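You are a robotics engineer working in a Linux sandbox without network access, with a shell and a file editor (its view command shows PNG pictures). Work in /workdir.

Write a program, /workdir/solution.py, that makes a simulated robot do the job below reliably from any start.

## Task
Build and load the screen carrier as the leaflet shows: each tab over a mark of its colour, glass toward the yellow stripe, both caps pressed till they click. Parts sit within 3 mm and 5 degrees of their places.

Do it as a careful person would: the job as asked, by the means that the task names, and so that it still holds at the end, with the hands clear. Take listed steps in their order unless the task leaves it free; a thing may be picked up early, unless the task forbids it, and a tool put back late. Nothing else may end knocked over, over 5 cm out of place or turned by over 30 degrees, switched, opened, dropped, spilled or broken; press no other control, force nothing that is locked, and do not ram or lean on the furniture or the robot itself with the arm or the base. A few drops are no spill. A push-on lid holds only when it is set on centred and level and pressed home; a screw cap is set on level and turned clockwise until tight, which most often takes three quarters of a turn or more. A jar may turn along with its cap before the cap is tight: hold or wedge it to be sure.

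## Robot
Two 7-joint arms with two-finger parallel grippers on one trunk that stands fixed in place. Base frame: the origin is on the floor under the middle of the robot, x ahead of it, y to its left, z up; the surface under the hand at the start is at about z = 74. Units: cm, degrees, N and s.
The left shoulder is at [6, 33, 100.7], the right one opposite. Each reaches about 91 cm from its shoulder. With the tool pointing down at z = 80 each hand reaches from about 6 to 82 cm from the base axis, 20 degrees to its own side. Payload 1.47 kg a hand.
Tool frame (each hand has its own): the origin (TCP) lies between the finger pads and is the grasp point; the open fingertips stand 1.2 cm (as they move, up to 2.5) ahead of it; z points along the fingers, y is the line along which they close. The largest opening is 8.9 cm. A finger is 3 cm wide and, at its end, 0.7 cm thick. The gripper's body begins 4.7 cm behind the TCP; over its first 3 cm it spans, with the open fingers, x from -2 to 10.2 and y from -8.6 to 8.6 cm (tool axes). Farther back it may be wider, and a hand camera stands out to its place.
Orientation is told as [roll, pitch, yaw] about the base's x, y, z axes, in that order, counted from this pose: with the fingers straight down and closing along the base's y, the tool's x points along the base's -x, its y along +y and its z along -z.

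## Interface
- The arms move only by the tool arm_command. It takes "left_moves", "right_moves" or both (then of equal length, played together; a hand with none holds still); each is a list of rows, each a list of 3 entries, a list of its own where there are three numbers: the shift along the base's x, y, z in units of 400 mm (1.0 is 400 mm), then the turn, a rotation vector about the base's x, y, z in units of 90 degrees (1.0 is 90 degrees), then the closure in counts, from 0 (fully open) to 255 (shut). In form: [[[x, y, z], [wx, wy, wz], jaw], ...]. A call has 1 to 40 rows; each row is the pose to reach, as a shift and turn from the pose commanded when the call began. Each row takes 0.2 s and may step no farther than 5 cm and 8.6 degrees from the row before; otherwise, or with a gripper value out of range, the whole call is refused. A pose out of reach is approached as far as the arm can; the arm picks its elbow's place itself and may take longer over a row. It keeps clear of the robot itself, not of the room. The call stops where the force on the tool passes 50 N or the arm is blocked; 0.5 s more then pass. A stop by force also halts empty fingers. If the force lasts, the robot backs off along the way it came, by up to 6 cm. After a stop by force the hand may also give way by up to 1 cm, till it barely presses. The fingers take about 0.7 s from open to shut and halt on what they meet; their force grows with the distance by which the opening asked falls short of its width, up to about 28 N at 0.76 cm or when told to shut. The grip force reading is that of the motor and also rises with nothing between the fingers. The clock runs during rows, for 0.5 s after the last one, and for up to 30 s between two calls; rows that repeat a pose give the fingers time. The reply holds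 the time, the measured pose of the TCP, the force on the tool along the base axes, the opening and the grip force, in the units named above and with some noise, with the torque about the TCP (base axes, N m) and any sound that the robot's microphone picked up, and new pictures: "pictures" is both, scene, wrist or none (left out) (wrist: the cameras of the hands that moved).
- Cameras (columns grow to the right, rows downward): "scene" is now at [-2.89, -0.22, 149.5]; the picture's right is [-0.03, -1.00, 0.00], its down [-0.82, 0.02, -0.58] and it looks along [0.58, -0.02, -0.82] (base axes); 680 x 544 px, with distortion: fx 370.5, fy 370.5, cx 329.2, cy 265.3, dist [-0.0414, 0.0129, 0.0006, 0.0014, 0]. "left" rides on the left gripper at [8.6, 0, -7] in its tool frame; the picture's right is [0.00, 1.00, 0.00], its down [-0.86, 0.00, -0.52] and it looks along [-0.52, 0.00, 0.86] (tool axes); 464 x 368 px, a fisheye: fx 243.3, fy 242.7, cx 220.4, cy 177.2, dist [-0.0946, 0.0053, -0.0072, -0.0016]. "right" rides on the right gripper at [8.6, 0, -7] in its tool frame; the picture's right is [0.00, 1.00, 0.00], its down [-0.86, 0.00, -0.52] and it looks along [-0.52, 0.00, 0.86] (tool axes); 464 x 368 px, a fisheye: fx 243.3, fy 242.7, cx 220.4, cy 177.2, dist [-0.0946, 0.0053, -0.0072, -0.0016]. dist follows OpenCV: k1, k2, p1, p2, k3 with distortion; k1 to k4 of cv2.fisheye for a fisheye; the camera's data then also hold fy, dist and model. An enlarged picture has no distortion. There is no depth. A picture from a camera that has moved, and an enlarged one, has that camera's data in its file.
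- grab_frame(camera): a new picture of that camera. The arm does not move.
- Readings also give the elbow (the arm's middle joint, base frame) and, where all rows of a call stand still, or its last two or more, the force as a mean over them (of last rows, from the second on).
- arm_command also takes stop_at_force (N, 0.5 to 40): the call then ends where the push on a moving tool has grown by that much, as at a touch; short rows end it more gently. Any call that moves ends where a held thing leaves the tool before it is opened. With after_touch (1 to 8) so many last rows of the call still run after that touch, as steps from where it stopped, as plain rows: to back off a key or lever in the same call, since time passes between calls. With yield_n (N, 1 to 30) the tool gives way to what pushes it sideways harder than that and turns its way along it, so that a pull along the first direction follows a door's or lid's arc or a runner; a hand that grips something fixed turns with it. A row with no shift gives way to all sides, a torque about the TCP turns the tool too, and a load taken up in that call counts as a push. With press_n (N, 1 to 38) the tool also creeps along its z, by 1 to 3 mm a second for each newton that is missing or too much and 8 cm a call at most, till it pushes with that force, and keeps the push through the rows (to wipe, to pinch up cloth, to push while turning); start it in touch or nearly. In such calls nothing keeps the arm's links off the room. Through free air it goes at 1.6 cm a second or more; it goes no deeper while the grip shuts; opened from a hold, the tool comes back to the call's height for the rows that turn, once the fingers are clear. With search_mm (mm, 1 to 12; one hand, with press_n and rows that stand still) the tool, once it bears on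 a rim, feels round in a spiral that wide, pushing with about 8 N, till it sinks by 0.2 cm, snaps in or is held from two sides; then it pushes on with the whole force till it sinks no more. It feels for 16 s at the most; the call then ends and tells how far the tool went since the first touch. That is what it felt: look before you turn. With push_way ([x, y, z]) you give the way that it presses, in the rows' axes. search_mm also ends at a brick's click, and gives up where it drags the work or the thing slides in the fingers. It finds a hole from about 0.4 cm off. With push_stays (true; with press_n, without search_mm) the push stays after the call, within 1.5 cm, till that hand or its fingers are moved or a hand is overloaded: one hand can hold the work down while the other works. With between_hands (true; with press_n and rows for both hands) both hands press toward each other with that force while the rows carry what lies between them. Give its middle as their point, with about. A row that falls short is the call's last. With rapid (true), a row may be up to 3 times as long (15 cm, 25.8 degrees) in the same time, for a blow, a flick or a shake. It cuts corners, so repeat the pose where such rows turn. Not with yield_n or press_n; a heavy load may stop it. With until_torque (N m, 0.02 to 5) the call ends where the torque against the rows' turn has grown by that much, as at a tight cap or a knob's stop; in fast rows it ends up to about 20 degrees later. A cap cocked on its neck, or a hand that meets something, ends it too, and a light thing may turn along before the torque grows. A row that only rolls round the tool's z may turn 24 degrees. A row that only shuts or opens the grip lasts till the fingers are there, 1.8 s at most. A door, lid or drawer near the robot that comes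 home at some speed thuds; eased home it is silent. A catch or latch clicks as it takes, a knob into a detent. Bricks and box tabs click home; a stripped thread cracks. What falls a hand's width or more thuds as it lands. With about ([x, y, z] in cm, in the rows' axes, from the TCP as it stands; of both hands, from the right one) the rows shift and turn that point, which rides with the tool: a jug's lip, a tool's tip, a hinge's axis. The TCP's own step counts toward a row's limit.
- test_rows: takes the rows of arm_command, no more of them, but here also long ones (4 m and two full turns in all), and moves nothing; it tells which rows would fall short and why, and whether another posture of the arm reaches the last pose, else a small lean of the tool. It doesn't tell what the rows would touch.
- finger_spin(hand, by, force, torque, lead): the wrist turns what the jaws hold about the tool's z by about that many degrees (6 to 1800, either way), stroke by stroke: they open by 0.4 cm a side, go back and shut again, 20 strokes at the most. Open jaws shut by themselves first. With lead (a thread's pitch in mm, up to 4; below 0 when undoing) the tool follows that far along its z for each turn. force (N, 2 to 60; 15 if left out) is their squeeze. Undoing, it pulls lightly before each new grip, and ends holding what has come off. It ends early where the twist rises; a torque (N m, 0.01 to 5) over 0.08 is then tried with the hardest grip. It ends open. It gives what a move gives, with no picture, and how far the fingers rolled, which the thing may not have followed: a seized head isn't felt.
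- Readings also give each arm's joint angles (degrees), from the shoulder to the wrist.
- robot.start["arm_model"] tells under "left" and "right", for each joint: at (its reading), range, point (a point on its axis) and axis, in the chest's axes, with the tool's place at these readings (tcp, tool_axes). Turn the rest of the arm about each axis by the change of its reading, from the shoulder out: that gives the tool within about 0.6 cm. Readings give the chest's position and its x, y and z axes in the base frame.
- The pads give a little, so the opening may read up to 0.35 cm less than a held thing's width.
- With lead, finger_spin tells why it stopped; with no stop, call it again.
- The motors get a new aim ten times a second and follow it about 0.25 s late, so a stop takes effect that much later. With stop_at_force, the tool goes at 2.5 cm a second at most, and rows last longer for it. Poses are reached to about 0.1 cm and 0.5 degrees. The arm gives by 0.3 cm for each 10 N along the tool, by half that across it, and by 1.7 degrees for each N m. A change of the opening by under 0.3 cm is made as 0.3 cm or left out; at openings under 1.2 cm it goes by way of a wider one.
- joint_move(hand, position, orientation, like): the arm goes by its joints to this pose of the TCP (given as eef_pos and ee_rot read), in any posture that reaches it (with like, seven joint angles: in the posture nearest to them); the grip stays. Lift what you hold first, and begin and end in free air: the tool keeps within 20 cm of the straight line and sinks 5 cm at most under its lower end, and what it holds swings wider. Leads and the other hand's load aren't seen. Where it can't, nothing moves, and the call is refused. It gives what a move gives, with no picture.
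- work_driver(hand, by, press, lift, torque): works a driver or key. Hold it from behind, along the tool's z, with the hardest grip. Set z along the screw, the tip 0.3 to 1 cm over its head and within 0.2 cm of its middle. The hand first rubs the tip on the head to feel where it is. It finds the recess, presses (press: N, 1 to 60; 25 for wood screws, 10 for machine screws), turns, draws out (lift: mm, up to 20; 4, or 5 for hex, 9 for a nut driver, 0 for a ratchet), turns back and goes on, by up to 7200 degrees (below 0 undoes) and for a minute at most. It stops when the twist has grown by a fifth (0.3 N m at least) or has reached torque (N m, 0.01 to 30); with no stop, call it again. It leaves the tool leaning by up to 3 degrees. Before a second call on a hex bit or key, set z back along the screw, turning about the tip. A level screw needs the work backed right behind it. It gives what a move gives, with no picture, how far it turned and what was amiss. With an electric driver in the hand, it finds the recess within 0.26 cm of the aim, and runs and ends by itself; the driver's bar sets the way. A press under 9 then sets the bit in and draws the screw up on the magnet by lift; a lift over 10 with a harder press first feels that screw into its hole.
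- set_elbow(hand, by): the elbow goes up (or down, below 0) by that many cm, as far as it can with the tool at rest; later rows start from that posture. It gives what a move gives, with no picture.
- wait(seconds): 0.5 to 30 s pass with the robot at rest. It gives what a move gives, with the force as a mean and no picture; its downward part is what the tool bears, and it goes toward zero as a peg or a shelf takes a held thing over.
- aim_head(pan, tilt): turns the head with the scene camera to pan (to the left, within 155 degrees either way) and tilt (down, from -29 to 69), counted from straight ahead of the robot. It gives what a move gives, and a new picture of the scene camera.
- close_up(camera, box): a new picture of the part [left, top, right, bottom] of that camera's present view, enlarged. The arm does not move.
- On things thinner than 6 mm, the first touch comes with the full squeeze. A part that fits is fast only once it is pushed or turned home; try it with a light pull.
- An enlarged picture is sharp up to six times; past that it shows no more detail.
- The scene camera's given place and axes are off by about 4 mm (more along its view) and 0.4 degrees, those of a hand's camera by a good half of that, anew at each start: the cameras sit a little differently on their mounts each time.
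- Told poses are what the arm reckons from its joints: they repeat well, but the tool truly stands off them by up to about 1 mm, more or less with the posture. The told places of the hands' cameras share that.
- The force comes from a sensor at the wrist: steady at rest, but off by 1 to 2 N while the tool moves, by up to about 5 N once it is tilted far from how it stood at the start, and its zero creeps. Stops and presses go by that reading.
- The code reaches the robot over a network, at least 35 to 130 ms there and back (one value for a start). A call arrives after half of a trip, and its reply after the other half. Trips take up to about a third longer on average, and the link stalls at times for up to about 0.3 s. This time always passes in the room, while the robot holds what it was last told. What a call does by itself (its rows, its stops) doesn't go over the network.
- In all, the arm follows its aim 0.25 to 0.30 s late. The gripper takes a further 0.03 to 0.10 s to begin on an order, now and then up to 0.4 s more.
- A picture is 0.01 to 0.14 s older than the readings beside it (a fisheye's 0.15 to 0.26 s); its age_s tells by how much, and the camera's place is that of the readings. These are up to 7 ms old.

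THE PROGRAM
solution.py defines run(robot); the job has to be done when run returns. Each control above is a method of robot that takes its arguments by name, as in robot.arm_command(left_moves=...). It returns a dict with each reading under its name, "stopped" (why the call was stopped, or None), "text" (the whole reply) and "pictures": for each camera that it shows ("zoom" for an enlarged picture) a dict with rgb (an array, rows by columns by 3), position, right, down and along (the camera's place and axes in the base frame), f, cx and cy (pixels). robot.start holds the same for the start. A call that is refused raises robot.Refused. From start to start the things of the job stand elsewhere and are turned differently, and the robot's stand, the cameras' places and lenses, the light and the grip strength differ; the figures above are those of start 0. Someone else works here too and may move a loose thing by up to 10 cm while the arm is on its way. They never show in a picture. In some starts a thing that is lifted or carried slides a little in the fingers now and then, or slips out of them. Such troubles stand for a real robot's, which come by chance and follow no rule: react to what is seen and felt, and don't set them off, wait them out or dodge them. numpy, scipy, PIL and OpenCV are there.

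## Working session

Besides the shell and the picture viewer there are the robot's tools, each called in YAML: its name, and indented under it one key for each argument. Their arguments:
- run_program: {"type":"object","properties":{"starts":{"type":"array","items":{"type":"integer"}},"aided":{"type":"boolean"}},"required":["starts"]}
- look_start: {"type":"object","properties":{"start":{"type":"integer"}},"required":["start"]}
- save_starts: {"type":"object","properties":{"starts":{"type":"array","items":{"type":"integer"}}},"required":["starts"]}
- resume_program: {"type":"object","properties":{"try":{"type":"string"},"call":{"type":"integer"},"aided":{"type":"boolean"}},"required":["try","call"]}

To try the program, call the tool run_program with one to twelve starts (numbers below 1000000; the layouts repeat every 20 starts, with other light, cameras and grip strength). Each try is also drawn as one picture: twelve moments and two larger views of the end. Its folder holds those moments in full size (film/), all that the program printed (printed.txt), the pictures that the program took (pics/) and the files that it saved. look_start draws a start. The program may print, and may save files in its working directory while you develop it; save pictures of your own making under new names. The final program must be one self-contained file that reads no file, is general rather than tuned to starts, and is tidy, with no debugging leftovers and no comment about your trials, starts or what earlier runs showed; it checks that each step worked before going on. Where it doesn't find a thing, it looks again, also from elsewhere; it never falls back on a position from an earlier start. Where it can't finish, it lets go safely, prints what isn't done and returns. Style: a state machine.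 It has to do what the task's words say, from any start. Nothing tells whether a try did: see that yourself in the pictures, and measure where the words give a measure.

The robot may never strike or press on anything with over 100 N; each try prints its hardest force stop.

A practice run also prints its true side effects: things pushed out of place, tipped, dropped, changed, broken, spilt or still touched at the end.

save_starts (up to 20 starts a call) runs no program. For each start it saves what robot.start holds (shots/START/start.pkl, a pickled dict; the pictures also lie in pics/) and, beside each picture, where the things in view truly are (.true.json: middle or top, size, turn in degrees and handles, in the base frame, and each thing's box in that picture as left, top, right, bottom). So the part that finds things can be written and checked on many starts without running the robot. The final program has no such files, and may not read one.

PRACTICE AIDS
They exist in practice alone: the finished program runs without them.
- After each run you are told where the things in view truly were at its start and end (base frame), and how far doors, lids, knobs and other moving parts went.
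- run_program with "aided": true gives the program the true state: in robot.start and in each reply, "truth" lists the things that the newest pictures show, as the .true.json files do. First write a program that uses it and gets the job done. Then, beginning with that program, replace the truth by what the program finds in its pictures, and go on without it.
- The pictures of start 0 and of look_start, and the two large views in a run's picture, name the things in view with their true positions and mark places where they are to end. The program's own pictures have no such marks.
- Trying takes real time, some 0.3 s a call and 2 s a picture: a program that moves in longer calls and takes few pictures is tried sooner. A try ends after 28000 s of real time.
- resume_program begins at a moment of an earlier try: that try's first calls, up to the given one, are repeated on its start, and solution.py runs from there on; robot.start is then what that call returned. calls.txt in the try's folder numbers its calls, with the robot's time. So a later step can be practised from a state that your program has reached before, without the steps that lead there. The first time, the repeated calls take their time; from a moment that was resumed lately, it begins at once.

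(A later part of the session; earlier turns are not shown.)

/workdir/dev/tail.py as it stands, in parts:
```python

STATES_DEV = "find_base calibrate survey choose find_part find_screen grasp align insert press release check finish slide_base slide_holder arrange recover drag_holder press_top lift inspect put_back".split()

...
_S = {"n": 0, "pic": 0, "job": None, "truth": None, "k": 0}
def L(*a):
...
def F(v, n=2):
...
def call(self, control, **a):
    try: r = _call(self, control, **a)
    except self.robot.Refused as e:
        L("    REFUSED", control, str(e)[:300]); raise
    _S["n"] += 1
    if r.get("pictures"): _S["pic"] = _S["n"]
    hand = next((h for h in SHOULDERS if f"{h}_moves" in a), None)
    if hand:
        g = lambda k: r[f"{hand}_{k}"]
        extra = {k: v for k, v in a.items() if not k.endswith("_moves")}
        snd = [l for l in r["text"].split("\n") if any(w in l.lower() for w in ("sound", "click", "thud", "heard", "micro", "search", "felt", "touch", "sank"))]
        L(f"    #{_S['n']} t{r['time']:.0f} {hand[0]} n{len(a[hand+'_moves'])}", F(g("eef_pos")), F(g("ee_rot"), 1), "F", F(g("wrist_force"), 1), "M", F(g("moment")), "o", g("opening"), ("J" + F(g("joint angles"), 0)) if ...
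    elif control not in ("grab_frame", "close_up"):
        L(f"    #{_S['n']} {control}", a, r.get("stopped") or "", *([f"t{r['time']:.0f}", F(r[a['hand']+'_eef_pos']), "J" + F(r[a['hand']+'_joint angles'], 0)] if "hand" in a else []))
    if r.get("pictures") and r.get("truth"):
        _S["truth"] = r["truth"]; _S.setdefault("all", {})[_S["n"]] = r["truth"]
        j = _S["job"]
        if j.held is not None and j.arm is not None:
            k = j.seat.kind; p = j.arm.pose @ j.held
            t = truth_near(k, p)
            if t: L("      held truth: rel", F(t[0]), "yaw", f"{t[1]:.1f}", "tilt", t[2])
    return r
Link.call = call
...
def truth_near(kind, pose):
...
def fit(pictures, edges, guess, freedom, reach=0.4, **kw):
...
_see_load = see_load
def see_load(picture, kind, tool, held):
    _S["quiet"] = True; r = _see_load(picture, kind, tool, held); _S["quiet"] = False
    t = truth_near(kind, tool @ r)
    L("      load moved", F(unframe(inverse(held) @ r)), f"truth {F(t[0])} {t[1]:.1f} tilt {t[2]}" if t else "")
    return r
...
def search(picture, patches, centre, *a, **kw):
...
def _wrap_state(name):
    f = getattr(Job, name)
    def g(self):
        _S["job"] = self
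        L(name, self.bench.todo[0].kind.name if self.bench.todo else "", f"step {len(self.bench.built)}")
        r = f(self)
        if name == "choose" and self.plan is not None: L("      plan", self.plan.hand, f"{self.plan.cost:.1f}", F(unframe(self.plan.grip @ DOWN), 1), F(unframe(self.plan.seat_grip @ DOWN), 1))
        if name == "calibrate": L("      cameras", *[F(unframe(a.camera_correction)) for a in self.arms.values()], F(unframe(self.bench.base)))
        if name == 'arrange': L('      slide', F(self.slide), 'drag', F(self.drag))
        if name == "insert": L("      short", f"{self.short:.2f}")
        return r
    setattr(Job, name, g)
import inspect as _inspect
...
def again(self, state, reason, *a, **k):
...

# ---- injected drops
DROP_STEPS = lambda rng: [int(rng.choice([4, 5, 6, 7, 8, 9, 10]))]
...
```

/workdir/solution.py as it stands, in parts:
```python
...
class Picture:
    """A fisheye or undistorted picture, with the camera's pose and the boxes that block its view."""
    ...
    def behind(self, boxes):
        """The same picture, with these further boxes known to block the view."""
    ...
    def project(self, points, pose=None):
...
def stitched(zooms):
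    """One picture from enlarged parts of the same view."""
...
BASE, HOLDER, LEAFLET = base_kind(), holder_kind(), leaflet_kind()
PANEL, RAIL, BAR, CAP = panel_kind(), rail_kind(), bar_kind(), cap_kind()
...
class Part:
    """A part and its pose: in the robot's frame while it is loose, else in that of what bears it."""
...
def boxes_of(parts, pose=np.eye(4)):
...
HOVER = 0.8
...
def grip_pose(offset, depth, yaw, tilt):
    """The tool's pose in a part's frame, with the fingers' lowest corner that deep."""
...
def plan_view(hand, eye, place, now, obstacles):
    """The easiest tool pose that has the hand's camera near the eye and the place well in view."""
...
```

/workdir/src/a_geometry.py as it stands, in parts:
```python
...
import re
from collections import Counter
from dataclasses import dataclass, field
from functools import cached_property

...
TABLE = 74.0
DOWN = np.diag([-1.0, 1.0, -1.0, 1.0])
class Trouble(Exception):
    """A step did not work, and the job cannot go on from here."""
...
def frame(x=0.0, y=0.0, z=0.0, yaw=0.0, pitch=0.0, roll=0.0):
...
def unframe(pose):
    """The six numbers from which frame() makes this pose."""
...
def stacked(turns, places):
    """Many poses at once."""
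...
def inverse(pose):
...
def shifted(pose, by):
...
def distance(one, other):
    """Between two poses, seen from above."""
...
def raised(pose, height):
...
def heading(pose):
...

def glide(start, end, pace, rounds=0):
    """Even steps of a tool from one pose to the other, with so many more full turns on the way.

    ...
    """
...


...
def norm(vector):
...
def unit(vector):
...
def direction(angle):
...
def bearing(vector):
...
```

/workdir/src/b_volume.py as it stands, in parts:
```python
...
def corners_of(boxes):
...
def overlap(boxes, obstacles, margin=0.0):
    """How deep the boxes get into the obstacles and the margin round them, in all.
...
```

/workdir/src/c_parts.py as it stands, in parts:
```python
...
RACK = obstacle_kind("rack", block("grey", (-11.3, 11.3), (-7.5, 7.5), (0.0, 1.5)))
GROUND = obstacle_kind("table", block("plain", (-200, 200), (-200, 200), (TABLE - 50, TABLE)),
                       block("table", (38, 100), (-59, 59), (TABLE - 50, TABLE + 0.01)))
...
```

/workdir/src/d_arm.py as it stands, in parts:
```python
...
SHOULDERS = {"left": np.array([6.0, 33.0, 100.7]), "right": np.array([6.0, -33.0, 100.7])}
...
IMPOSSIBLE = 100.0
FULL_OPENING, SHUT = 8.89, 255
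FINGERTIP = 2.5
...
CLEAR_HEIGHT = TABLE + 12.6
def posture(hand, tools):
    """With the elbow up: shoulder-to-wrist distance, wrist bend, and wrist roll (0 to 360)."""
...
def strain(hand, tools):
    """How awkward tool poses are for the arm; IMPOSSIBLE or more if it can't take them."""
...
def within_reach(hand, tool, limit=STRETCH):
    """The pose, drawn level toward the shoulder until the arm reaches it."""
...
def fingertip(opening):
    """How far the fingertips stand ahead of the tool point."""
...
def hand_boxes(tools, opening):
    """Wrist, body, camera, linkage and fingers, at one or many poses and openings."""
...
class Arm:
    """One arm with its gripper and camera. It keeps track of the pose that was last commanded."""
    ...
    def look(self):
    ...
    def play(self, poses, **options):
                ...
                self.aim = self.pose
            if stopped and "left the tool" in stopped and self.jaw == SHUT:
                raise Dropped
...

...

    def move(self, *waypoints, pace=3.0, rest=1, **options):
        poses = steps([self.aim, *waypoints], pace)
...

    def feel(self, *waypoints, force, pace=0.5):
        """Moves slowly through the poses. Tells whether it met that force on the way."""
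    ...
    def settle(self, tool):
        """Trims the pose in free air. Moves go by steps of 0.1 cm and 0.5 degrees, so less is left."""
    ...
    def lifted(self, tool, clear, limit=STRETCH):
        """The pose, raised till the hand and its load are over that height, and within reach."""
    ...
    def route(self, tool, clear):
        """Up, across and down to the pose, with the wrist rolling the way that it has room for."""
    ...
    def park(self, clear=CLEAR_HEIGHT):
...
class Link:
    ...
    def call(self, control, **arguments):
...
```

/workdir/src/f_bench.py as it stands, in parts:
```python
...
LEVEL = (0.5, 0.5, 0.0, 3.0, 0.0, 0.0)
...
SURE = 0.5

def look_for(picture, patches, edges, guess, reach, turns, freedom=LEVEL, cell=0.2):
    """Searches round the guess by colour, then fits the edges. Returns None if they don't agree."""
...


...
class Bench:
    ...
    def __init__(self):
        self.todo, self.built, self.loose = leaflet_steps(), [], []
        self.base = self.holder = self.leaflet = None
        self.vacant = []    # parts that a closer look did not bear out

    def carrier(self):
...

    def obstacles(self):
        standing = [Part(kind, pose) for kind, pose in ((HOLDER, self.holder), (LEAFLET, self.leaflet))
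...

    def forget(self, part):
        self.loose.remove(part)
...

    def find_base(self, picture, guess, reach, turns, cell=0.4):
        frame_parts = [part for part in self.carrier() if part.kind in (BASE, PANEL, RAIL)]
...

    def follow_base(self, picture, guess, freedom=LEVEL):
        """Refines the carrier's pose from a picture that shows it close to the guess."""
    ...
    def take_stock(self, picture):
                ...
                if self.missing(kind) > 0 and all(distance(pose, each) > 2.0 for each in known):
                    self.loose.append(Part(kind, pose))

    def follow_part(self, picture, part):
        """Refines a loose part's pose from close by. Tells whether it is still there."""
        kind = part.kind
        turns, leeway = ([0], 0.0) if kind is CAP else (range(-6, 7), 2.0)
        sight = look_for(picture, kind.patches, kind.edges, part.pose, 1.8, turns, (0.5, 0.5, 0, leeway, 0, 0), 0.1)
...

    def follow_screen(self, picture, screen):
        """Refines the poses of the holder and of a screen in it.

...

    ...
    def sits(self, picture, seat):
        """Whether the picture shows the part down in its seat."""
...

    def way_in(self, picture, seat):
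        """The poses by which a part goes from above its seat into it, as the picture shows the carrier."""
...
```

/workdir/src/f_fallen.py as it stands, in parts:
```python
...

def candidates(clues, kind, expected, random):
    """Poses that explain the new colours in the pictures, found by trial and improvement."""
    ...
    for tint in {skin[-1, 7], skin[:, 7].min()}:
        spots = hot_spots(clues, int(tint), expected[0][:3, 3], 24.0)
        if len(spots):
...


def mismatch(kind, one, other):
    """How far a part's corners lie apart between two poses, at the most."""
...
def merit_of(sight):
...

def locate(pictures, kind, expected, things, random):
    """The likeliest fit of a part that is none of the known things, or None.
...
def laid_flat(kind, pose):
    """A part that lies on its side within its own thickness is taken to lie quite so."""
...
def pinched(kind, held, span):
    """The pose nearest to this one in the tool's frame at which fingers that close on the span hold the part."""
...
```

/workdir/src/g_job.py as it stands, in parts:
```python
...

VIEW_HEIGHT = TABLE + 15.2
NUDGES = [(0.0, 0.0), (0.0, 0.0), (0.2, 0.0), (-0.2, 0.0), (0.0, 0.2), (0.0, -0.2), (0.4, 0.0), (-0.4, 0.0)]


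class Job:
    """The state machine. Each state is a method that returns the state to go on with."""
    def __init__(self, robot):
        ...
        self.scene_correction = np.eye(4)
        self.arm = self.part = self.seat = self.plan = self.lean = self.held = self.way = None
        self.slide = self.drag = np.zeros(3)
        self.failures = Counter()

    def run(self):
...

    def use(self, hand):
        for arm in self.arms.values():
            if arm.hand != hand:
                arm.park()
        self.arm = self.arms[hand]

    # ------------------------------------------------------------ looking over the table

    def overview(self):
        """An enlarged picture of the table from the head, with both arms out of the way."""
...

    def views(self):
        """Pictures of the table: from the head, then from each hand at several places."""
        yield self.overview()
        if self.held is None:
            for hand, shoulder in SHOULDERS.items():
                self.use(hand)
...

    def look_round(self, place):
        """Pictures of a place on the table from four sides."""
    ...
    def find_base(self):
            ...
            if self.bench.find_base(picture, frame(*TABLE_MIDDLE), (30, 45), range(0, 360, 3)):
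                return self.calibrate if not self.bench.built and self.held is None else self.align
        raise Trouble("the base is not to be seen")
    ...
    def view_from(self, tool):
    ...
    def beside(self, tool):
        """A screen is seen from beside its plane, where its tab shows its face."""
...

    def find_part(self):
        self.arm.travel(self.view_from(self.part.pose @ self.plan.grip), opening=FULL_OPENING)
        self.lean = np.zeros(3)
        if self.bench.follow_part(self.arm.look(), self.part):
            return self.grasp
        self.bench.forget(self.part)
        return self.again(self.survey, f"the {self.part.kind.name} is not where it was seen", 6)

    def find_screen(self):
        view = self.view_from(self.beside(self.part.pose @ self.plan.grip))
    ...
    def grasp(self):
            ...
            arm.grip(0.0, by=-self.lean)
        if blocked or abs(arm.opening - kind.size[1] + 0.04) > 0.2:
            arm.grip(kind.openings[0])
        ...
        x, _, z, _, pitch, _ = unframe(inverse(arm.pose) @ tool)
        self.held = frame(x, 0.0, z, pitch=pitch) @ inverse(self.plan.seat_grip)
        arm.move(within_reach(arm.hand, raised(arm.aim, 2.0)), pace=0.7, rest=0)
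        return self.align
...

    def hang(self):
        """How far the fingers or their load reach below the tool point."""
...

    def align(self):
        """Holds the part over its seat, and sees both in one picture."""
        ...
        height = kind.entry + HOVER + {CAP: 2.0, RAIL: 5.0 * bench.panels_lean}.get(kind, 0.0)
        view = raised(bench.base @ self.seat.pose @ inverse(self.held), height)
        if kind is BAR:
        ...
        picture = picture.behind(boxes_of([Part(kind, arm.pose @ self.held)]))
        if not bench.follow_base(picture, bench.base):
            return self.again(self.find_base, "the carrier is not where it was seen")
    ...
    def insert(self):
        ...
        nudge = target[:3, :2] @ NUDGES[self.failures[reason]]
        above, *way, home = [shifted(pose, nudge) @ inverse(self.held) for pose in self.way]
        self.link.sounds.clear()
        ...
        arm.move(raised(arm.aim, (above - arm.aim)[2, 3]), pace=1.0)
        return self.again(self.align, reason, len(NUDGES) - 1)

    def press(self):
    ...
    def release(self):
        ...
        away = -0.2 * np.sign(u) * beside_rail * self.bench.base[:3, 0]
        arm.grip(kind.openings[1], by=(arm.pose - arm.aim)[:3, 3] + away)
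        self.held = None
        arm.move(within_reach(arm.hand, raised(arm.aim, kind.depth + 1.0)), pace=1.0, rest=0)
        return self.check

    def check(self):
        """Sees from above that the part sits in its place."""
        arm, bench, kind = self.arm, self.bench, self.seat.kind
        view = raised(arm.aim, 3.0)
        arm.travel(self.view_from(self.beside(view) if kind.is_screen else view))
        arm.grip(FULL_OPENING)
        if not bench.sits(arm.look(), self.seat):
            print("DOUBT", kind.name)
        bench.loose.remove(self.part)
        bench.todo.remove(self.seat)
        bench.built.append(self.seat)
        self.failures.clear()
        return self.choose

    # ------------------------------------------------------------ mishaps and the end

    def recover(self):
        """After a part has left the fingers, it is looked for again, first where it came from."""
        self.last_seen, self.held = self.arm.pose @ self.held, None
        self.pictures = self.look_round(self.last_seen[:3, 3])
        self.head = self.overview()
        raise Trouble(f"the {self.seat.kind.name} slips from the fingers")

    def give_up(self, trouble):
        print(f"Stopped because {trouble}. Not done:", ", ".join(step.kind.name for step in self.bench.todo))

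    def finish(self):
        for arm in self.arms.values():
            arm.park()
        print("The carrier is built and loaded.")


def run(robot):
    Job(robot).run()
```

```bash
cd /workdir && cat > src/e_rescue.py <<'E'
# ---------------------------------------------------------------- grips on a part that lies or is held any way round

HANDOVER = 6.0
MEETING_HEIGHT = TABLE + 32.0


@dataclass
class Grips:
    """Grips on one part, or a single one."""
    tools: np.ndarray       # the tool's pose in the part's frame as the fingers close
    holds: np.ndarray       # the same once they have turned the part square to them
    spans: np.ndarray       # what lies between the fingers
    openings: np.ndarray
    costs: np.ndarray

    def __getitem__(self, picks):
        return Grips(*(each[picks] for each in vars(self).values()))

    def best(self, costs, count):
        """The cheapest, with these costs added."""
        return replace(self, costs=self.costs + costs)[np.argsort(self.costs + costs)[:count]]

    def sweep(self, pose, backs):
        """The hand's boxes on its way in to each grip."""
        return [each for back in backs for each in hand_boxes(pose @ self.tools @ frame(z=-back), self.openings)]


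def usual_grips(kind):
    return np.array([frame(yaw=turn) @ grip_pose(offset, kind.depth, yaw, tilt)
                     for offset, yaw, tilt in kind.grips for turn in kind.turns])


@cache
def all_grips(kind):
    """Across the faces from all round the rim, even a little askew, and across the edges from either side."""
    length, width, height = kind.size
    along = np.linspace(-1, 1, 9) * max(0.0, length / 2 - 1.5)
    up = np.linspace(-1, 1, 3) * max(0.0, height / 2 - 1.2)
    rims = [(frame(), along), (frame(z=-height, pitch=180.0), along),
            *((frame(end * length / 2, 0.0, -height / 2, pitch=90.0 * end), up) for end in (-1, 1))]
    rows = [(tool, tool, width, width + 1.3, 0.0) for tool in usual_grips(kind)]
    for (rim, offsets), depth, yaw, tilt, askew in itertools.product(
            rims, {kind.depth, min(kind.depth, 1.3)}, (0, 180), range(-60, 61, 20), (-25, 0, 25)):
        opening = width + 1.3 + depth * np.tan(np.radians(abs(askew)))
        cost = 1.5 * (1 - depth / kind.depth) + abs(tilt) / 50 + abs(askew) / 15
        for offset in np.unique(offsets):
            hold = grip_pose(offset, depth, yaw, tilt)
            tool = frame(z=-depth / 2, roll=askew) @ frame(z=depth / 2) @ hold
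            rows.append((rim @ tool, rim @ hold, width, opening, cost + 0.1 * abs(offset)))
    for side, beyond, yaw, tilt, offset in itertools.product(
            (-90, 90), (-0.05, 0.8), (0, 180), range(-30, 31, 15), np.unique(along)):
        face = frame(z=-height / 2, roll=side) @ frame(z=width / 2)
        tool = face @ grip_pose(offset, width + beyond, yaw, tilt) @ frame(z=FINGERTIP - fingertip(height))
        rows.append((tool, tool, height, height + 1.4, 1.0 - beyond + abs(tilt) / 10 + 0.1 * abs(offset)))
    grips = Grips(*map(np.array, zip(*rows)))
    return grips[overlap(grips.sweep(np.eye(4), [0.0]), boxes_of([Part(kind, np.eye(4))]), 0.1) == 0]


def other(hand):
    return next(each for each in SHOULDERS if each != hand)


@dataclass
class Goal:
    """A seat to be filled, and the boxes of what stands round it."""
    kind: Kind
    pose: np.ndarray
    obstacles: list

    def directly(self, hand, holds):
        """The cost of setting the part in from each of these holds."""
        kind, tools = self.kind, self.pose @ holds
        tilt = np.degrees(np.arccos(np.clip(-holds[:, 2, 2], -1, 1)))
        offset = np.abs((holds @ (0.0, 0.0, 1.5, 1.0))[:, 0])
        unfit = (np.abs(holds[:, 1, 1]) < 0.85) | (tilt > 42.0) | (offset > 0.35 * kind.size[0])
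        clash = overlap(hand_boxes(tools, kind.openings[1]), self.obstacles)
        return (np.maximum(strain(hand, tools), strain(hand, raised(tools, kind.entry + HOVER)))
                + IMPOSSIBLE * unfit + 15 * clash ** 2 + tilt / 20 + (offset / kind.size[0] * 6) ** 2)

    def outlook(self, hand, grips):
        """The cost of getting the part in from each of these grips, directly or by way of the other hand."""
        options = [self.directly(hand, frame(yaw=turn) @ grips.holds) for turn in self.kind.turns]
        takers = usual_grips(self.kind)
        costs = self.directly(other(hand), takers)
        for k, turn in itertools.product(np.argsort(costs)[:8], self.kind.turns):
            taker = hand_boxes(frame(yaw=turn) @ takers[k], self.kind.size[1] + 2.0)
            options.append(HANDOVER + costs[k] + 5 * overlap(hand_boxes(grips.holds, grips.openings), taker, 1.0))
        return np.minimum(np.min(options, axis=0), 3 * HANDOVER)


def plan_salvage(goal, pose, obstacles, tried):
    """The hand and the grip with which to take up a part that lies in this pose."""
    grips, options = all_grips(goal.kind), []
    for hand in SHOULDERS:
        tools = pose @ grips.tools
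        costs = np.maximum(strain(hand, tools), strain(hand, tools @ frame(z=-5.0))) + 3 * (1 + tools[:, 2, 2]) ** 2
        costs += sum(8.0 * (np.abs(tools - tool).max(axis=(1, 2)) < 1.0) for tool in tried)
        near = grips.best(costs, 900)
        near = near.best(6 * overlap(near.sweep(pose, (0.0, 2.0, 5.0)), obstacles, 0.25), 200)
        descent = near.sweep(raised(pose, 3.0), [5.0]) + near.sweep(raised(pose, 7.0), [5.0])
        near = near.best(6 * overlap(descent, obstacles + boxes_of([Part(goal.kind, pose)]), 0.5), 100)
        options.append((hand, near.best(goal.outlook(hand, near), 1)[0]))
    return min(options, key=lambda option: option[1].costs)


def ways_out(load, tool, span, obstacles):
    """Directions in which to draw a part from where it lies, the freest first."""
    leans = [direction(angle) * lean + (0.0, 0.0, 1.0) for angle in range(0, 360, 45) for lean in (0.5, 1.5)]
    ways = unit([(0.0, 0.0, 1.0), -tool[:3, 2], (tool @ load.pose)[:3, 2], *leans])
    ways = ways[ways[:, 2] > 0.2]
    tools = np.array([[shifted(tool, way * length) for way in ways] for length in (0.7, 1.5, 3.0, 5.0, 7.0)])
    costs = sum(overlap(boxes_of([load], each) + hand_boxes(each, span), obstacles, 0.2) for each in tools)
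    return ways[np.argsort(costs + 1.0 - ways[:, 2])]


def plan_handover(goal, hand, load, span):
    """The grip by which the other hand takes the part over, and the part's pose in the air for that."""
    giver, taker, width = inverse(load.pose), other(hand), goal.kind.size[1]
    grips = all_grips(goal.kind)
    grips = grips[(np.abs(grips.tools[:, 1, 1]) > 0.99) & (grips.costs < 2.0)]
    grips.openings = grips.spans + 2.0
    clash = overlap(grips.sweep(np.eye(4), (0.0, 4.0, 9.0)), hand_boxes(giver, min(FULL_OPENING, span + 2.0)), 1.0)
    grips = grips.best(5 * clash, 400)
    grips = grips.best(goal.outlook(taker, grips), 10)
    turns = Rotation.random(2500, random_state=0).as_matrix()
    poses = np.concatenate([stacked(turns, (x, 0.0, MEETING_HEIGHT)) for x in (44.0, 54.0)])

    def awkward(hand, tools):
        inward = unit((0.2, -np.sign(SHOULDERS[hand][1]), -0.9))
        return strain(hand, tools) + strain(hand, tools @ frame(z=-12.0)) + 6 * (1 - tools[:, :3, 2] @ inward) ** 2

    costs = [cost + awkward(taker, poses @ tool) for tool, cost in zip(grips.tools, grips.costs)]
    costs = np.array(costs) + awkward(hand, poses @ giver)
    grip, pose = np.unravel_index(costs.argmin(), costs.shape)
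    return replace(grips[grip], costs=costs.min()), poses[pose]


def plan_set_down(hand, load, tools, things):
    """The easiest of the tool's attitudes and a free spot for it, with the load just over the table."""
    spots = [(x, y, 0.0) for x in np.arange(44.0, 72.0, 3.0) for y in np.arange(-51.0, 52.0, 3.0)]
    tools = [raised(tool, TABLE + 0.3 - corners_of(boxes_of([load], tool))[:, 2].min()) for tool in tools]
    tools = np.array([shifted(tool, spot - tool[:3, 3] * (1, 1, 0)) for tool in tools for spot in spots])
    clash = overlap(boxes_of([load], tools) + hand_boxes(tools, 4.0), boxes_of(things), 2.5)
    return tools[np.argmin(strain(hand, tools) + clash + 0.02 * np.abs(tools[:, 1, 3]))]


E
sed -i 's/giver, taker, width = inverse(load.pose), other(hand), goal.kind.size\[1\]/giver, taker = inverse(load.pose), other(hand)/' src/e_rescue.py
python - <<'E'
import re
p='/workdir/src/a_geometry.py'; s=open(p).read()
s=s.replace("import dataclass, field\n","import dataclass, field, replace\n").replace("import cached_property","import cache, cached_property")
open(p,'w').write(s)

p='/workdir/src/d_arm.py'; s=open(p).read()
s=s.replace('''"left the tool" in stopped and self.jaw == SHUT:''','''"left the tool" in stopped and self.load:''')
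s=s.replace('''    def move(self, *waypoints''','''    def pinches(self, span, slack=0.16):
        """Whether the fingers have stopped on something of that width."""
        return -0.24 - 0.03 * span < self.opening - span < slack

    def move(self, *waypoints''')
open(p,'w').write(s)

p='/workdir/src/f_fallen.py'; s=open(p).read()
s=s.replace("def candidates(clues, kind, expected, random):","def candidates(clues, kind, expected, reach, random):").replace("expected[0][:3, 3], 24.0)","expected[0][:3, 3], reach)")
s=s.replace("def locate(pictures, kind, expected, things, random):","def locate(pictures, kind, expected, things, random, reach=24.0):").replace("candidates(clues, kind, expected, random)","candidates(clues, kind, expected, reach, random)")
open(p,'w').write(s)

p='/workdir/src/f_bench.py'; s=open(p).read()
old=s[s.index('def look_for('):s.index('def see_load')]
s=s.replace(old,'''def look_for(picture, patches, edges, guess, reach, turns, freedom=LEVEL, cell=0.2, least=0.35):
    """Searches round the guess by colour, then fits the edges. Returns None if they don't agree."""
    for _, pose in search(picture, patches, guess[:3, 3], reach, heading(guess) + np.array(turns), cell, least=least):
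        sight = fit([picture], edges, pose, freedom, 3 * cell)
        if sight.support > SURE:
            return sight
    return None


''')
s=s.replace("self.base = self.holder = self.leaflet = None","self.base = self.holder = self.rack = self.leaflet = None")
old=s[s.index('    def obstacles(self):'):s.index('    def forget(')]
s=s.replace(old,'''    def fixtures(self):
        known = ((HOLDER, self.holder), (RACK, self.rack), (LEAFLET, self.leaflet))
        return ([Part(part.kind, self.base @ part.pose) for part in self.carrier()]
                + [Part(kind, pose) for kind, pose in known if pose is not None])

    def obstacles(self):
        return boxes_of(self.fixtures())

    def surroundings(self, part):
        """Everything that is known, but for this part."""
        return [Part(GROUND, np.eye(4)), *self.fixtures(), *(each for each in self.loose if each is not part)]

    def goal(self, seat):
        return Goal(seat.kind, self.base @ seat.pose, boxes_of(self.carrier(), self.base))

    def fill(self, seat, part):
        self.loose.remove(part)
        self.todo.remove(seat)
        self.built.append(seat)

''')
s=s.replace('''                    self.loose.append(Part(kind, pose))
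''','''                    self.loose.append(Part(kind, pose))
        racked = [part.pose for part in self.loose if part.kind in (PANEL, RAIL)]
        if self.rack is None and len(racked) == 4:
            self.rack = frame(*np.mean(racked, axis=0)[:2, 3], TABLE, heading(racked[-1]))
''')
old=s[s.index('        turns, leeway = ([0], 0.0)'):s.index('    def follow_screen')]
s=s.replace(old,'''        turns, leeway = ([0], 0.0) if kind is CAP else (range(-14, 15), 2.0)
        sights = [look_for(picture, kind.patches, kind.edges, part.pose @ frame(yaw=turn), 3.2, turns,
                           (0.5, 0.5, 0, leeway, 0, 0), 0.1, 0.6) for turn in (0, 180)[:1 + (kind is PANEL)]]
        if any(sights):
            part.pose = max(filter(None, sights), key=lambda sight: sight.support).pose
        return any(sights)

''')
s=s.replace('''    def way_in(self''','''    def is_seated(self, pose, seat):
        """Whether a part in this pose is in its seat."""
        play = 0.45 + 0.45 * (seat.kind is PANEL)
        return any(mismatch(seat.kind, pose @ frame(yaw=turn), self.base @ seat.pose) < play for turn in seat.kind.turns)

    def way_in(self''')
open(p,'w').write(s)

p='/workdir/src/g_job.py'; s=open(p).read()
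s=s.replace('''        self.arm = self.part = self.seat = self.plan = self.lean = self.held = self.way = None
        self.slide = self.drag = np.zeros(3)
        self.failures = Counter()
''','''        self.arm = self.part = self.seat = self.plan = self.lean = self.way = None
        self.span = self.short = 0.0
        self.slide = self.drag = np.zeros(3)
        self.failures, self.tried = Counter(), []
        self.random = np.random.default_rng(0)
''')
s=s.replace('''    def use(self, hand):
        for arm in self.arms.values():
            if arm.hand != hand:
                arm.park()
        self.arm = self.arms[hand]
''','''    def use(self, hand, clear=CLEAR_HEIGHT):
        self.arms[other(hand)].park(clear)
        self.arm = self.arms[hand]

    @property
    def load(self):
        return self.arm and self.arm.load

    def check_hold(self):
        if self.arm.opening < self.span - 0.2 - 0.04 * self.span:
            raise Dropped
''')
old=s[s.index('    def overview(self):'):s.index('    def views(self):')]
s=s.replace(old,'''    def head_view(self, points, pieces=1):
        """A picture from the head, enlarged to these points."""
        view = Picture(self.link.call("aim_head", pan=0.0, tilt=48.0)["pictures"]["scene"])
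        pixels = view.project(points)
        (left, top), (right, bottom) = np.clip([pixels.min(0), pixels.max(0)], 0, view.rgb.shape[1::-1])
        cuts = np.linspace(left + 4, right - 4, pieces + 1)
        boxes = [[int(start - 4), int(top), int(end + 4), int(bottom)] for start, end in zip(cuts, cuts[1:])]
        picture = stitched([self.link.call("close_up", camera="scene", box=each)["pictures"]["zoom"] for each in boxes])
        picture.pose = picture.pose @ self.scene_correction
        return picture

    def overview(self, clear=CLEAR_HEIGHT):
        """The whole table, with both arms out of the way."""
        for arm in self.arms.values():
            arm.park(clear)
        return self.head_view([(30, 62, TABLE), (30, -62, TABLE), (105, 0, TABLE + 6)], 3)

''')
s=s.replace("if self.held is None:\n            for hand","if not self.load:\n            for hand").replace("and self.held is None else","and not self.load else")
old=s[s.index('    def look_round(self'):s.index('    def find_base(self')]
s=s.replace(old,'''    def look_round(self, place, first):
        """Pictures of a place on the table from four sides."""
        place = np.array([*place[:2], TABLE + 3.0])
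        self.use(min(SHOULDERS, key=lambda hand: norm(SHOULDERS[hand] - place)), OVER_A_HEAP)
        arm, pictures = self.arm, []
        for side in range(first, 360, 90):
            eye = place + 15.0 * direction(bearing(place - SHOULDERS[arm.hand]) + side) + (0.0, 0.0, 26.0)
            arm.travel(plan_view(arm.hand, eye, place, arm.pose, self.bench.obstacles()), FULL_OPENING, OVER_A_HEAP)
            pictures.append(arm.look())
        return pictures

''')
s=s.replace("VIEW_HEIGHT = TABLE + 15.2\n","VIEW_HEIGHT = TABLE + 15.2\nOVER_A_HEAP = TABLE + 20.0\n")
old=s[s.index('    def find_part(self):'):s.index('    def find_screen(self):')]
s=s.replace(old,'''    def find_part(self):
        self.arm.travel(self.view_from(self.part.pose @ self.plan.grip), opening=FULL_OPENING)
        self.lean, before, reason = np.zeros(3), self.part.pose, f"the {self.part.kind.name} is not where it was seen"
        if not self.bench.follow_part(self.arm.look(), self.part):
            self.bench.forget(self.part)
            return self.again(self.survey, reason, 6)
        return self.grasp if mismatch(self.part.kind, before, self.part.pose) < 1.8 else self.again(self.choose, reason, 6)

''')
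s=s.replace("if blocked or abs(arm.opening - kind.size[1] + 0.04) > 0.2:","if blocked or not arm.pinches(kind.size[1]):")
s=s.replace('''        self.held = frame(x, 0.0, z, pitch=pitch) @ inverse(self.plan.seat_grip)
''','''        arm.load, self.span = Part(kind, frame(x, 0.0, z, pitch=pitch) @ inverse(self.plan.seat_grip)), kind.size[1]
''')
old=s[s.index('    def hang(self):'):s.index('    def align(self):')]
s=s.replace(old,'')
old=s[s.index('        view = raised(bench.base @ self.seat.pose'):s.index('        if not bench.follow_base(picture, bench.base):')]
s=s.replace(old,'''        view = raised(bench.base @ self.seat.pose @ inverse(arm.load.pose), height)
        if kind is BAR:
            view = shifted(view, 3.5 * view[:3, 1])
        arm.travel(within_reach(arm.hand, view))
        self.check_hold()
        picture = arm.look()
        before, arm.load.pose = arm.load.pose, see_load(picture, kind, arm.pose, arm.load.pose)
        if mismatch(kind, before, arm.load.pose) > 1.0:
            return self.again(self.inspect, f"the {kind.name} slides in the fingers")
        picture = picture.behind(boxes_of([arm.load], arm.pose))
''')
s=s.replace("@ inverse(self.held) for pose in self.way]","@ inverse(arm.load.pose) for pose in self.way]")
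s=s.replace('''        return self.again(self.align, reason, len(NUDGES) - 1)
''','''        doubtful = self.failures[reason] % 3 == 1 and kind is not CAP
        return self.again(self.inspect if doubtful else self.align, reason, len(NUDGES) - 1)
''')
s=s.replace('''        arm.grip(kind.openings[1], by=(arm.pose - arm.aim)[:3, 3] + away)
        self.held = None
''','''        arm.load = None
        arm.grip(kind.openings[1], by=(arm.pose - arm.aim)[:3, 3] + away)
''')
s=s[:s.index('    def check(self):')]+'''    def check(self):
        """Sees from above that the part sits in its place."""
        arm, bench, kind = self.arm, self.bench, self.seat.kind
        view = raised(arm.aim, 3.0)
        arm.travel(self.view_from(self.beside(view) if kind.is_screen or kind is RAIL else view))
        arm.grip(FULL_OPENING)
        self.part.pose = bench.base @ self.seat.pose
        return self.tick_off if bench.sits(arm.look(), self.seat) else self.recover

    def tick_off(self):
        self.bench.fill(self.seat, self.part)
        self.failures, self.tried = Counter(), []
        return self.choose

    # ------------------------------------------------------------ getting a part back

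    def recover(self):
        """Looks from all sides for a part that has left the fingers or does not sit as it should."""
        bench, part, kind = self.bench, self.part, self.part.kind
        expected = [part.pose, bench.base @ self.seat.pose]
        if self.load:
            expected.insert(0, self.arm.pose @ self.load.pose)
            self.arm.load = None
        pictures, place, things = [], expected[0], bench.surroundings(part)
        for attempt in range(4):
            pictures = pictures[-4:] + self.look_round(place[:3, 3], 45 - 45 * (attempt % 2))
            sight = locate(pictures, kind, [place, *expected], things, self.random)
            if sight and sight.support > SURE and merit_of(sight) > 1.5:
                part.pose = laid_flat(kind, sight.pose)
                if bench.is_seated(part.pose, self.seat):
                    return self.tick_off
                return self.again(self.salvage, f"the {kind.name} cannot be taken up again", 6)
            if attempt:
                sight = locate([self.overview(OVER_A_HEAP)], kind, expected, things, self.random, 60.0)
                place = sight.pose if sight else place
        raise Trouble(f"the {kind.name} is lost from sight")

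    def salvage(self):
        """Takes the part up as it lies, and draws it clear."""
        part, kind, obstacles = self.part, self.part.kind, boxes_of(self.bench.surroundings(self.part))
        hand, grip = plan_salvage(self.bench.goal(self.seat), part.pose, obstacles, self.tried)
        if grip.costs >= IMPOSSIBLE:
            raise Trouble(f"the {kind.name} lies out of reach")
        clear = max(CLEAR_HEIGHT, corners_of(boxes_of([part]))[:, 2].max() + 2.0)
        self.use(hand, clear)
        arm, tool, self.span = self.arm, part.pose @ grip.tools, grip.spans
        self.tried.append(tool)
        arm.travel(tool @ frame(z=-5.0), grip.openings, clear)
        if self.take(arm, tool, grip):
            arm.load = Part(kind, pinched(kind, inverse(arm.pose) @ part.pose, self.span))
            for way in ways_out(arm.load, arm.pose, self.span, obstacles)[:4]:
                if not arm.feel(shifted(arm.aim, 7.0 * way), force=9.0):
                    return self.inspect
                arm.move(shifted(arm.aim, -0.5 * way))
            part.pose, arm.load = arm.pose @ arm.load.pose, None
        arm.grip(grip.openings)
        arm.feel(arm.aim @ frame(z=-5.0), force=9.0)
        return self.recover

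    @staticmethod
    def take(arm, tool, grip):
        """Feels its way in along the fingers and shuts them. Tells whether they hold the part."""
        arm.settle(arm.aim)
        growth = fingertip(grip.spans) - fingertip(grip.openings)
        touched = arm.feel(tool @ frame(z=1.5 * growth), force=3.5, pace=0.4)
        short = (tool - arm.pose)[:3, 3] @ tool[:3, 2]
        if short > 0.7:
            return False
        arm.grip(0.0, by=-tool[:3, 2] * growth * (0.7 if touched else 1.0))
        return arm.pinches(grip.spans, 0.9)

    def inspect(self):
        """Shows the part to the head from both sides, to see how it sits between the fingers."""
        arm, kind, views = self.arm, self.part.kind, []
        tools = [frame(50.0, 0.3 * SHOULDERS[arm.hand][1], MEETING_HEIGHT, yaw) @ DOWN for yaw in (-90, 90)]
        for tool in sorted(tools, key=lambda tool: abs(posture(arm.hand, tool)[2] - arm.roll)):
            arm.travel(arm.lifted(tool, CLEAR_HEIGHT))
            self.check_hold()
            room = [(pose, low - 3.0, high + 3.0) for pose, low, high in boxes_of([arm.load], arm.pose)]
            picture = self.head_view(corners_of(room))
            views.append(see_in_hand(picture, arm.load, arm.pose, self.span, self.bench.surroundings(self.part)))
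        flips = list(zip(*views))
        sights = max(flips, key=lambda flip: sum(map(merit_of, flip)) + (flip is flips[0]))
        seen = [sight.pose for sight in sights if sight.support > 0.4] or [arm.load.pose]
        held = pinched(kind, halfway(seen[0], seen[-1]), self.span)
        holds = np.array([held @ frame(yaw=turn) for turn in kind.turns])
        costs = self.bench.goal(self.seat).directly(arm.hand, inverse(holds))
        arm.load.pose = holds[costs.argmin()]
        return self.align if costs.min() < HANDOVER + 2.0 else self.hand_over

    def hand_over(self):
        """The other hand takes the part by a better grip."""
        giver, taker, kind = self.arm, self.arms[other(self.arm.hand)], self.part.kind
        grip, pose = plan_handover(self.bench.goal(self.seat), giver.hand, giver.load, self.span)
        if grip.costs >= IMPOSSIBLE:
            raise Trouble(f"the {kind.name} cannot be turned the right way")
        giver.travel(pose @ inverse(giver.load.pose))
        tool = giver.pose @ giver.load.pose @ grip.tools
        taker.travel(tool @ frame(z=-12.0), grip.openings)
        self.check_hold()
        if self.take(taker, tool, grip):
            taker.load = Part(kind, pinched(kind, inverse(taker.pose) @ giver.pose @ giver.load.pose, grip.spans))
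            giver.load, self.arm, free, opening, self.span = None, taker, giver, self.span + 2.0, grip.spans
        else:
            free, opening = taker, grip.openings
        free.grip(opening)
        free.move(free.aim @ frame(z=-12.0), pace=1.5)
        free.park()
        return self.again(self.inspect, f"the hands cannot pass the {kind.name} on", 5)

    # ------------------------------------------------------------ the end

    def set_down(self, tools):
        """Lays the load on a free spot of the table, with the tool in one of these attitudes."""
        arm = self.arm
        tool = plan_set_down(arm.hand, arm.load, tools, self.bench.surroundings(self.part)[1:])
        arm.travel(raised(tool, 2.0))
        arm.feel(raised(tool, -1.5), force=3.0)
        self.part.pose, arm.load = arm.pose @ arm.load.pose, None
        arm.grip(self.span + 2.0)
        arm.move(raised(arm.aim, 6.0), pace=1.0)

    def give_up(self, trouble):
        """Lets go safely and tells what is left to do."""
        print(f"Stopped because {trouble}. Not done:", ", ".join(step.kind.name for step in self.bench.todo))
        with suppress(Trouble, Dropped, self.link.robot.Refused):
            if self.load:
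                self.set_down([frame(yaw=yaw) @ DOWN for yaw in range(0, 360, 45)])
        for arm in self.arms.values():
            with suppress(Trouble, Dropped, self.link.robot.Refused):
                arm.park(OVER_A_HEAP)

    def finish(self):
        for arm in self.arms.values():
            arm.park()
        print("The carrier is built and loaded.")


def run(robot):
    Job(robot).run()
'''
open(p,'w').write(s)
p='/workdir/src/a_geometry.py'; s=open(p).read()
s=s.replace("from collections import Counter\n","from collections import Counter\nfrom contextlib import suppress\n")
s=s.replace('''def glide(''','''def halfway(one, other):
    turn = Rotation.from_matrix([one[:3, :3], other[:3, :3]]).mean().as_matrix()
    return stacked([turn], (one + other)[:3, 3] / 2)[0]


def glide(''')
open(p,'w').write(s)

p='/workdir/dev/tail.py'; s=open(p).read()
s=s.replace('drag_holder press_top lift inspect put_back','drag_holder press_top inspect salvage hand_over right_cap')
s=s.replace('''        if j.held is not None and j.arm is not None:
            k = j.seat.kind; p = j.arm.pose @ j.held
''','''        if j is not None and j.load:
            k = j.seat.kind; p = j.arm.pose @ j.load.pose
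''').replace('''"tilt", t[2])
    return r''','''"tilt", t[2], f"own {np.degrees(np.arccos(np.clip(p[2,2],-1,1))):.0f}")
    return r''')
s=s.replace('''        if name == "insert":''','''        if name == "inspect" and self.load:
            t = truth_near(self.load.kind, self.arm.pose @ self.load.pose); L("      in hand", F(unframe(inverse(self.load.pose) @ DOWN), 1), "truth", t and F(t[0]), t and f"{t[1]:.1f}", "->", r.__name__)
        if name == "insert":''').replace("    setattr(Job, name, g)","    g.__name__ = name; setattr(Job, name, g)")
s=s[:s.index('# ---- injected drops')]+'''
def _quiet(f):
    def g(*a, **k):
        q = _S.get("quiet"); _S["quiet"] = True
        try: return f(*a, **k)
        finally: _S["quiet"] = q
    return g
_locate = _quiet(locate)
def locate(pictures, kind, expected, things, *a):
    r = _locate(pictures, kind, expected, things, *a)
    _S["case"] = _S.get("case", 0) + 1
    j = _S["job"]; b = j.bench; P = lambda parts: [(p.kind.name, p.pose) for p in parts]
    _pickle.dump(dict(pictures=[_plain(p) for p in pictures], head=None, base=b.base, holder=b.holder, rack=b.rack, leaflet=b.leaflet, built=P(b.built), todo=P(b.todo),
                      loose=P([p for p in b.loose if p is not j.part]), part=P([j.part])[0], seat=P([j.seat])[0], last_seen=expected[0], found=r and r.pose,
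                      truth={k: v for k, v in _S["all"].items() if k > _S["n"] - 40}), open(f"case{_S['case']}.pkl", "wb"))
    t = r and truth_near(kind, r.pose)
    L(f"      locate case{_S['case']}", r and f"sup {r.support:.2f} of {r.visible} at {F(unframe(r.pose), 1)}", t and f"truth {F(t[0])} tilt {t[2]} own {np.degrees(np.arccos(np.clip(r.pose[2,2],-1,1))):.0f}")
    return r
_see_in_hand = _quiet(see_in_hand)
def see_in_hand(picture, load, tool, span, things):
    r = _see_in_hand(picture, load, tool, span, things)
    _S["hand"] = _S.get("hand", 0) + 1
    _pickle.dump(dict(picture=_plain(picture), kind=load.kind.name, held=load.pose, tool=tool, span=span, things=[(p.kind.name, p.pose) for p in things], found=[s.pose for s in r], truth=_S["truth"]), open(f"hand{_S['hand']}.pkl", "wb"))
    t = truth_near(load.kind, tool @ r[0].pose)
    L(f"      hand{_S['hand']}", *[f"{s.support:.2f}/{s.visible}" for s in r], "moved", F(unframe(inverse(load.pose) @ r[0].pose), 1), t and f"truth {F(t[0])} {t[1]:.1f}")
    return r
_plan_salvage, _plan_handover = plan_salvage, plan_handover
def plan_salvage(goal, pose, *a):
    h, g = _plan_salvage(goal, pose, *a)
    L("      grip", h, f"c{g.costs:.1f} span {g.spans} ov {overlap(g.sweep(pose, (0, 2, 5)), a[0]):.1f} tip", F((g.tools @ (0, 0, 2.5, 1))[:3], 1), "dir", F(g.tools[:3, 2], 1), "at", F((pose @ g.tools)[:3, 3]), F((pose @ g.tools)[:3, 2], 1))
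    return h, g
def plan_handover(goal, hand, load, span):
    g, X = _plan_handover(goal, hand, load, span)
    L("      pass", f"c{g.costs:.1f} tip", F((g.tools @ (0, 0, 2.5, 1))[:3], 1), "dir", F(g.tools[:3, 2], 1), "A", F((X @ inverse(load.pose))[:3, 2], 1), "B", F((X @ g.tools)[:3, 3]), F((X @ g.tools)[:3, 2], 1))
    return g, X
def _plain(p): return dict(rgb=p.rgb.astype(np.uint8), focal=p.focal, centre=p.centre, fisheye=p.fisheye, pose=p.pose, blockers=list(p.blockers))
_give_up = Job.give_up
def give_up(self, trouble):
    L("GIVE UP", trouble)
    return _give_up(self, trouble)
Job.give_up = give_up

# ---- injected drops
DROP_STEPS = lambda rng: [0, 2]
STOP_AFTER = 3
_travel, _init, _choose = Arm.travel, Job.__init__, Job.choose
def init(self, robot):
    _init(self, robot)
    _S["rng"] = np.random.default_rng(int(abs(sum(robot.start["left_eef_pos"]) * 1000 + sum(robot.start["right_eef_pos"]) * 37)) + int(robot.start["pictures"]["scene"]["rgb"][::9, ::9].sum()))
    _S["drops"] = list(DROP_STEPS(_S["rng"])); L("drops", _S["drops"])
Job.__init__ = init
Job.choose = lambda self: None if len(self.bench.built) >= STOP_AFTER else _choose(self)
def travel(self, tool, opening=None, clear=CLEAR_HEIGHT):
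    j = _S["job"]
    if self.load and len(j.bench.built) in _S["drops"] and distance(tool, self.pose) > 5:
        _S["drops"].remove(len(j.bench.built))
        poses = self.route(tool, clear)
        k = int(_S["rng"].integers(3, max(4, min(len(poses) - 2, 22))))
        rows = []
        for i, p in enumerate(poses[:k + 2]):
            turn = Rotation.from_matrix(p[:3, :3] @ self.aim[:3, :3].T).as_rotvec(degrees=True)
            rows.append([((p[:3, 3] - self.aim[:3, 3]) / 40).tolist(), (turn / 90).tolist(), SHUT if i < k else int(255 * (1 - (self.opening + 1.0) / 8.89))])
        L("INJECT drop at row", k, "of", len(poses)); print("inject", len(j.bench.built), k, len(poses))
        self.link.call("arm_command", **{f"{self.hand}_moves": rows})
        self.jaw, self.aim = rows[-1][2], self.pose
        raise Dropped
    return _travel(self, tool, opening, clear)
Arm.travel = travel
'''
open(p,'w').write(s)
E
grep -n "held\|hang" src/g_job.py src/d_arm.py; ./build.sh; python -m pyflakes solution.py 2>/dev/null | head; python --version
```

```text
src/g_job.py:384:        held = pinched(kind, halfway(seen[0], seen[-1]), self.span)
src/g_job.py:385:        holds = np.array([held @ frame(yaw=turn) for turn in kind.turns])
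2390 solution.py
Python 3.13.15
```

run_program:
  starts: [5,6]
  aided: true

```text
start 5: the program ran to its end; ended at 618 s after 218 calls; force stops 0; side effects: none; picture: runs/022_start5/film.png
truly, at the start (base frame, cm): carrier base middle [58.6, -1.2, 74.8], turned -103.0 degrees; ribbed side panel middle [57.5, 27.3, 77.8], turned -85.0 degrees; notched cross rail middle [58.2, 20.1, 77.3], turned 5.0 degrees; ribbed side panel middle [57.9, 23.5, 77.8], turned -85.0 degrees; notched cross rail middle [58.5, 16.3, 77.3], turned 5.0 degrees; keeper bar middle [54.9, 36.2, 74.5], turned 97.0 degrees; green-tabbed screen middle [64.8, -28.7, 78.9], turned -97.0 degrees; green-tabbed screen middle [56.1, -27.7, 78.9], turned -97.0 degrees; green-tabbed screen middle [70.5, -29.4, 78.9], turned 83.0 degrees; purple-tabbed screen middle [53.3, -27.3, 79.0], turned -97.0 degrees; purple-tabbed screen middle [61.9, -28.4, 79.0], turned 83.0 degrees; red-tabbed screen middle [59.0, -28.0, 79.1], turned -97.0 degrees; red-tabbed screen middle [67.7, -29.1, 79.1], turned -97.0 degrees; locking cap middle [47.1, -22.4, 74.8], turned 23.0 degrees; locking cap middle [46.5, -30.8, 74.8], turned -77.0 degrees; slotted panel holder middle [58.0, 22.0, 74.7], turned -85.0 degrees
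truly, at the end (base frame, cm): carrier base middle [58.5, -1.3, 74.8], turned -102.0 degrees; ribbed side panel middle [60.2, 6.6, 77.9], turned -102.0 degrees; notched cross rail middle [58.1, 20.2, 77.3], turned 5.0 degrees; ribbed side panel middle [56.9, -9.2, 77.9], turned 78.0 degrees; notched cross rail middle [62.8, 11.5, 75.2], turned -12.0 degrees; keeper bar middle [54.9, 36.2, 74.5], turned 97.0 degrees; green-tabbed screen middle [64.8, -28.7, 78.9], turned -97.0 degrees; green-tabbed screen middle [56.1, -27.7, 78.9], turned -97.0 degrees; green-tabbed screen middle [70.5, -29.4, 78.9], turned 83.0 degrees; purple-tabbed screen middle [53.3, -27.3, 79.0], turned -97.0 degrees; purple-tabbed screen middle [61.9, -28.4, 79.0], turned 83.0 degrees; red-tabbed screen middle [59.0, -28.0, 79.1], turned -97.0 degrees; red-tabbed screen middle [67.7, -29.1, 79.1], turned -97.0 degrees; locking cap middle [47.1, -22.4, 74.8], turned 23.0 degrees; locking cap middle [46.5, -30.8, 74.8], turned -77.0 degrees
inject 0 4 15
again: 0 the side panel cannot be taken up again
again: 0 the side panel cannot be taken up again
inject 2 8 15
again: 2 the cross rail cannot be taken up again
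again: 2 the cross rail cannot be taken up again
again: 2 the cross rail cannot be taken up again
again: 2 the cross rail cannot be taken up again
again: 2 the cross rail cannot be taken up again
again: 2 the cross rail cannot be taken up again
again: 2 the cross rail cannot be taken up again
Stopped because the cross rail cannot be taken up again. Not done: cross rail, cross rail, red screen, red screen, purple screen, purple screen, green screen, green screen, green screen, keeper bar, cap, cap

start 6: the program ran to its end; ended at 339 s after 145 calls; force stops 0; side effects: none; picture: runs/022_start6/film.png
truly, at the start (base frame, cm): carrier base middle [55.2, -6.8, 74.8], turned 102.0 degrees; ribbed side panel middle [49.7, 21.3, 77.8], turned -88.0 degrees; notched cross rail middle [50.0, 14.0, 77.3], turned 2.0 degrees; ribbed side panel middle [49.9, 17.5, 77.8], turned -88.0 degrees; notched cross rail middle [50.2, 10.2, 77.3], turned 2.0 degrees; keeper bar middle [55.3, 35.5, 74.5], turned 68.0 degrees; green-tabbed screen middle [62.7, -33.4, 78.9], turned -88.0 degrees; green-tabbed screen middle [54.0, -33.7, 78.9], turned -88.0 degrees; green-tabbed screen middle [68.5, -33.2, 78.9], turned 92.0 degrees; purple-tabbed screen middle [51.1, -33.8, 79.0], turned -88.0 degrees; purple-tabbed screen middle [59.8, -33.5, 79.0], turned 92.0 degrees; red-tabbed screen middle [56.9, -33.6, 79.1], turned -88.0 degrees; red-tabbed screen middle [65.6, -33.3, 79.1], turned -88.0 degrees; locking cap middle [53.8, -57.7, 74.8], turned -48.0 degrees; locking cap middle [45.2, -27.6, 74.8], turned 120.0 degrees; slotted panel holder middle [49.9, 15.9, 74.7], turned -88.0 degrees
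truly, at the end (base frame, cm): carrier base middle [55.2, -6.8, 74.8], turned 102.0 degrees; ribbed side panel middle [53.4, 1.3, 77.9], turned -78.0 degrees; notched cross rail middle [46.0, -8.8, 82.6], turned -77.0 degrees; ribbed side panel middle [57.0, -14.9, 77.9], turned 102.0 degrees; notched cross rail middle [50.2, 10.1, 77.3], turned 2.0 degrees; keeper bar middle [55.3, 35.5, 74.5], turned 68.0 degrees; green-tabbed screen middle [62.7, -33.4, 78.9], turned -88.0 degrees; green-tabbed screen middle [54.0, -33.7, 78.9], turned -88.0 degrees; green-tabbed screen middle [68.5, -33.2, 78.9], turned 92.0 degrees; purple-tabbed screen middle [51.1, -33.8, 79.0], turned -88.0 degrees; purple-tabbed screen middle [59.8, -33.5, 79.0], turned 92.0 degrees; red-tabbed screen middle [56.9, -33.6, 79.1], turned -88.0 degrees; red-tabbed screen middle [65.6, -33.3, 79.1], turned -88.0 degrees; locking cap middle [53.8, -57.7, 74.8], turned -48.0 degrees; locking cap middle [45.2, -27.6, 74.8], turned 120.0 degrees; slotted panel holder middle [50.0, 15.8, 74.7], turned -88.0 degrees
inject 0 4 30
again: 0 the side panel cannot be taken up again
again: 0 the side panel does not go in
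inject 2 5 15
again: 2 the cross rail cannot be taken up again
again: 2 the hands cannot pass the cross rail on
```

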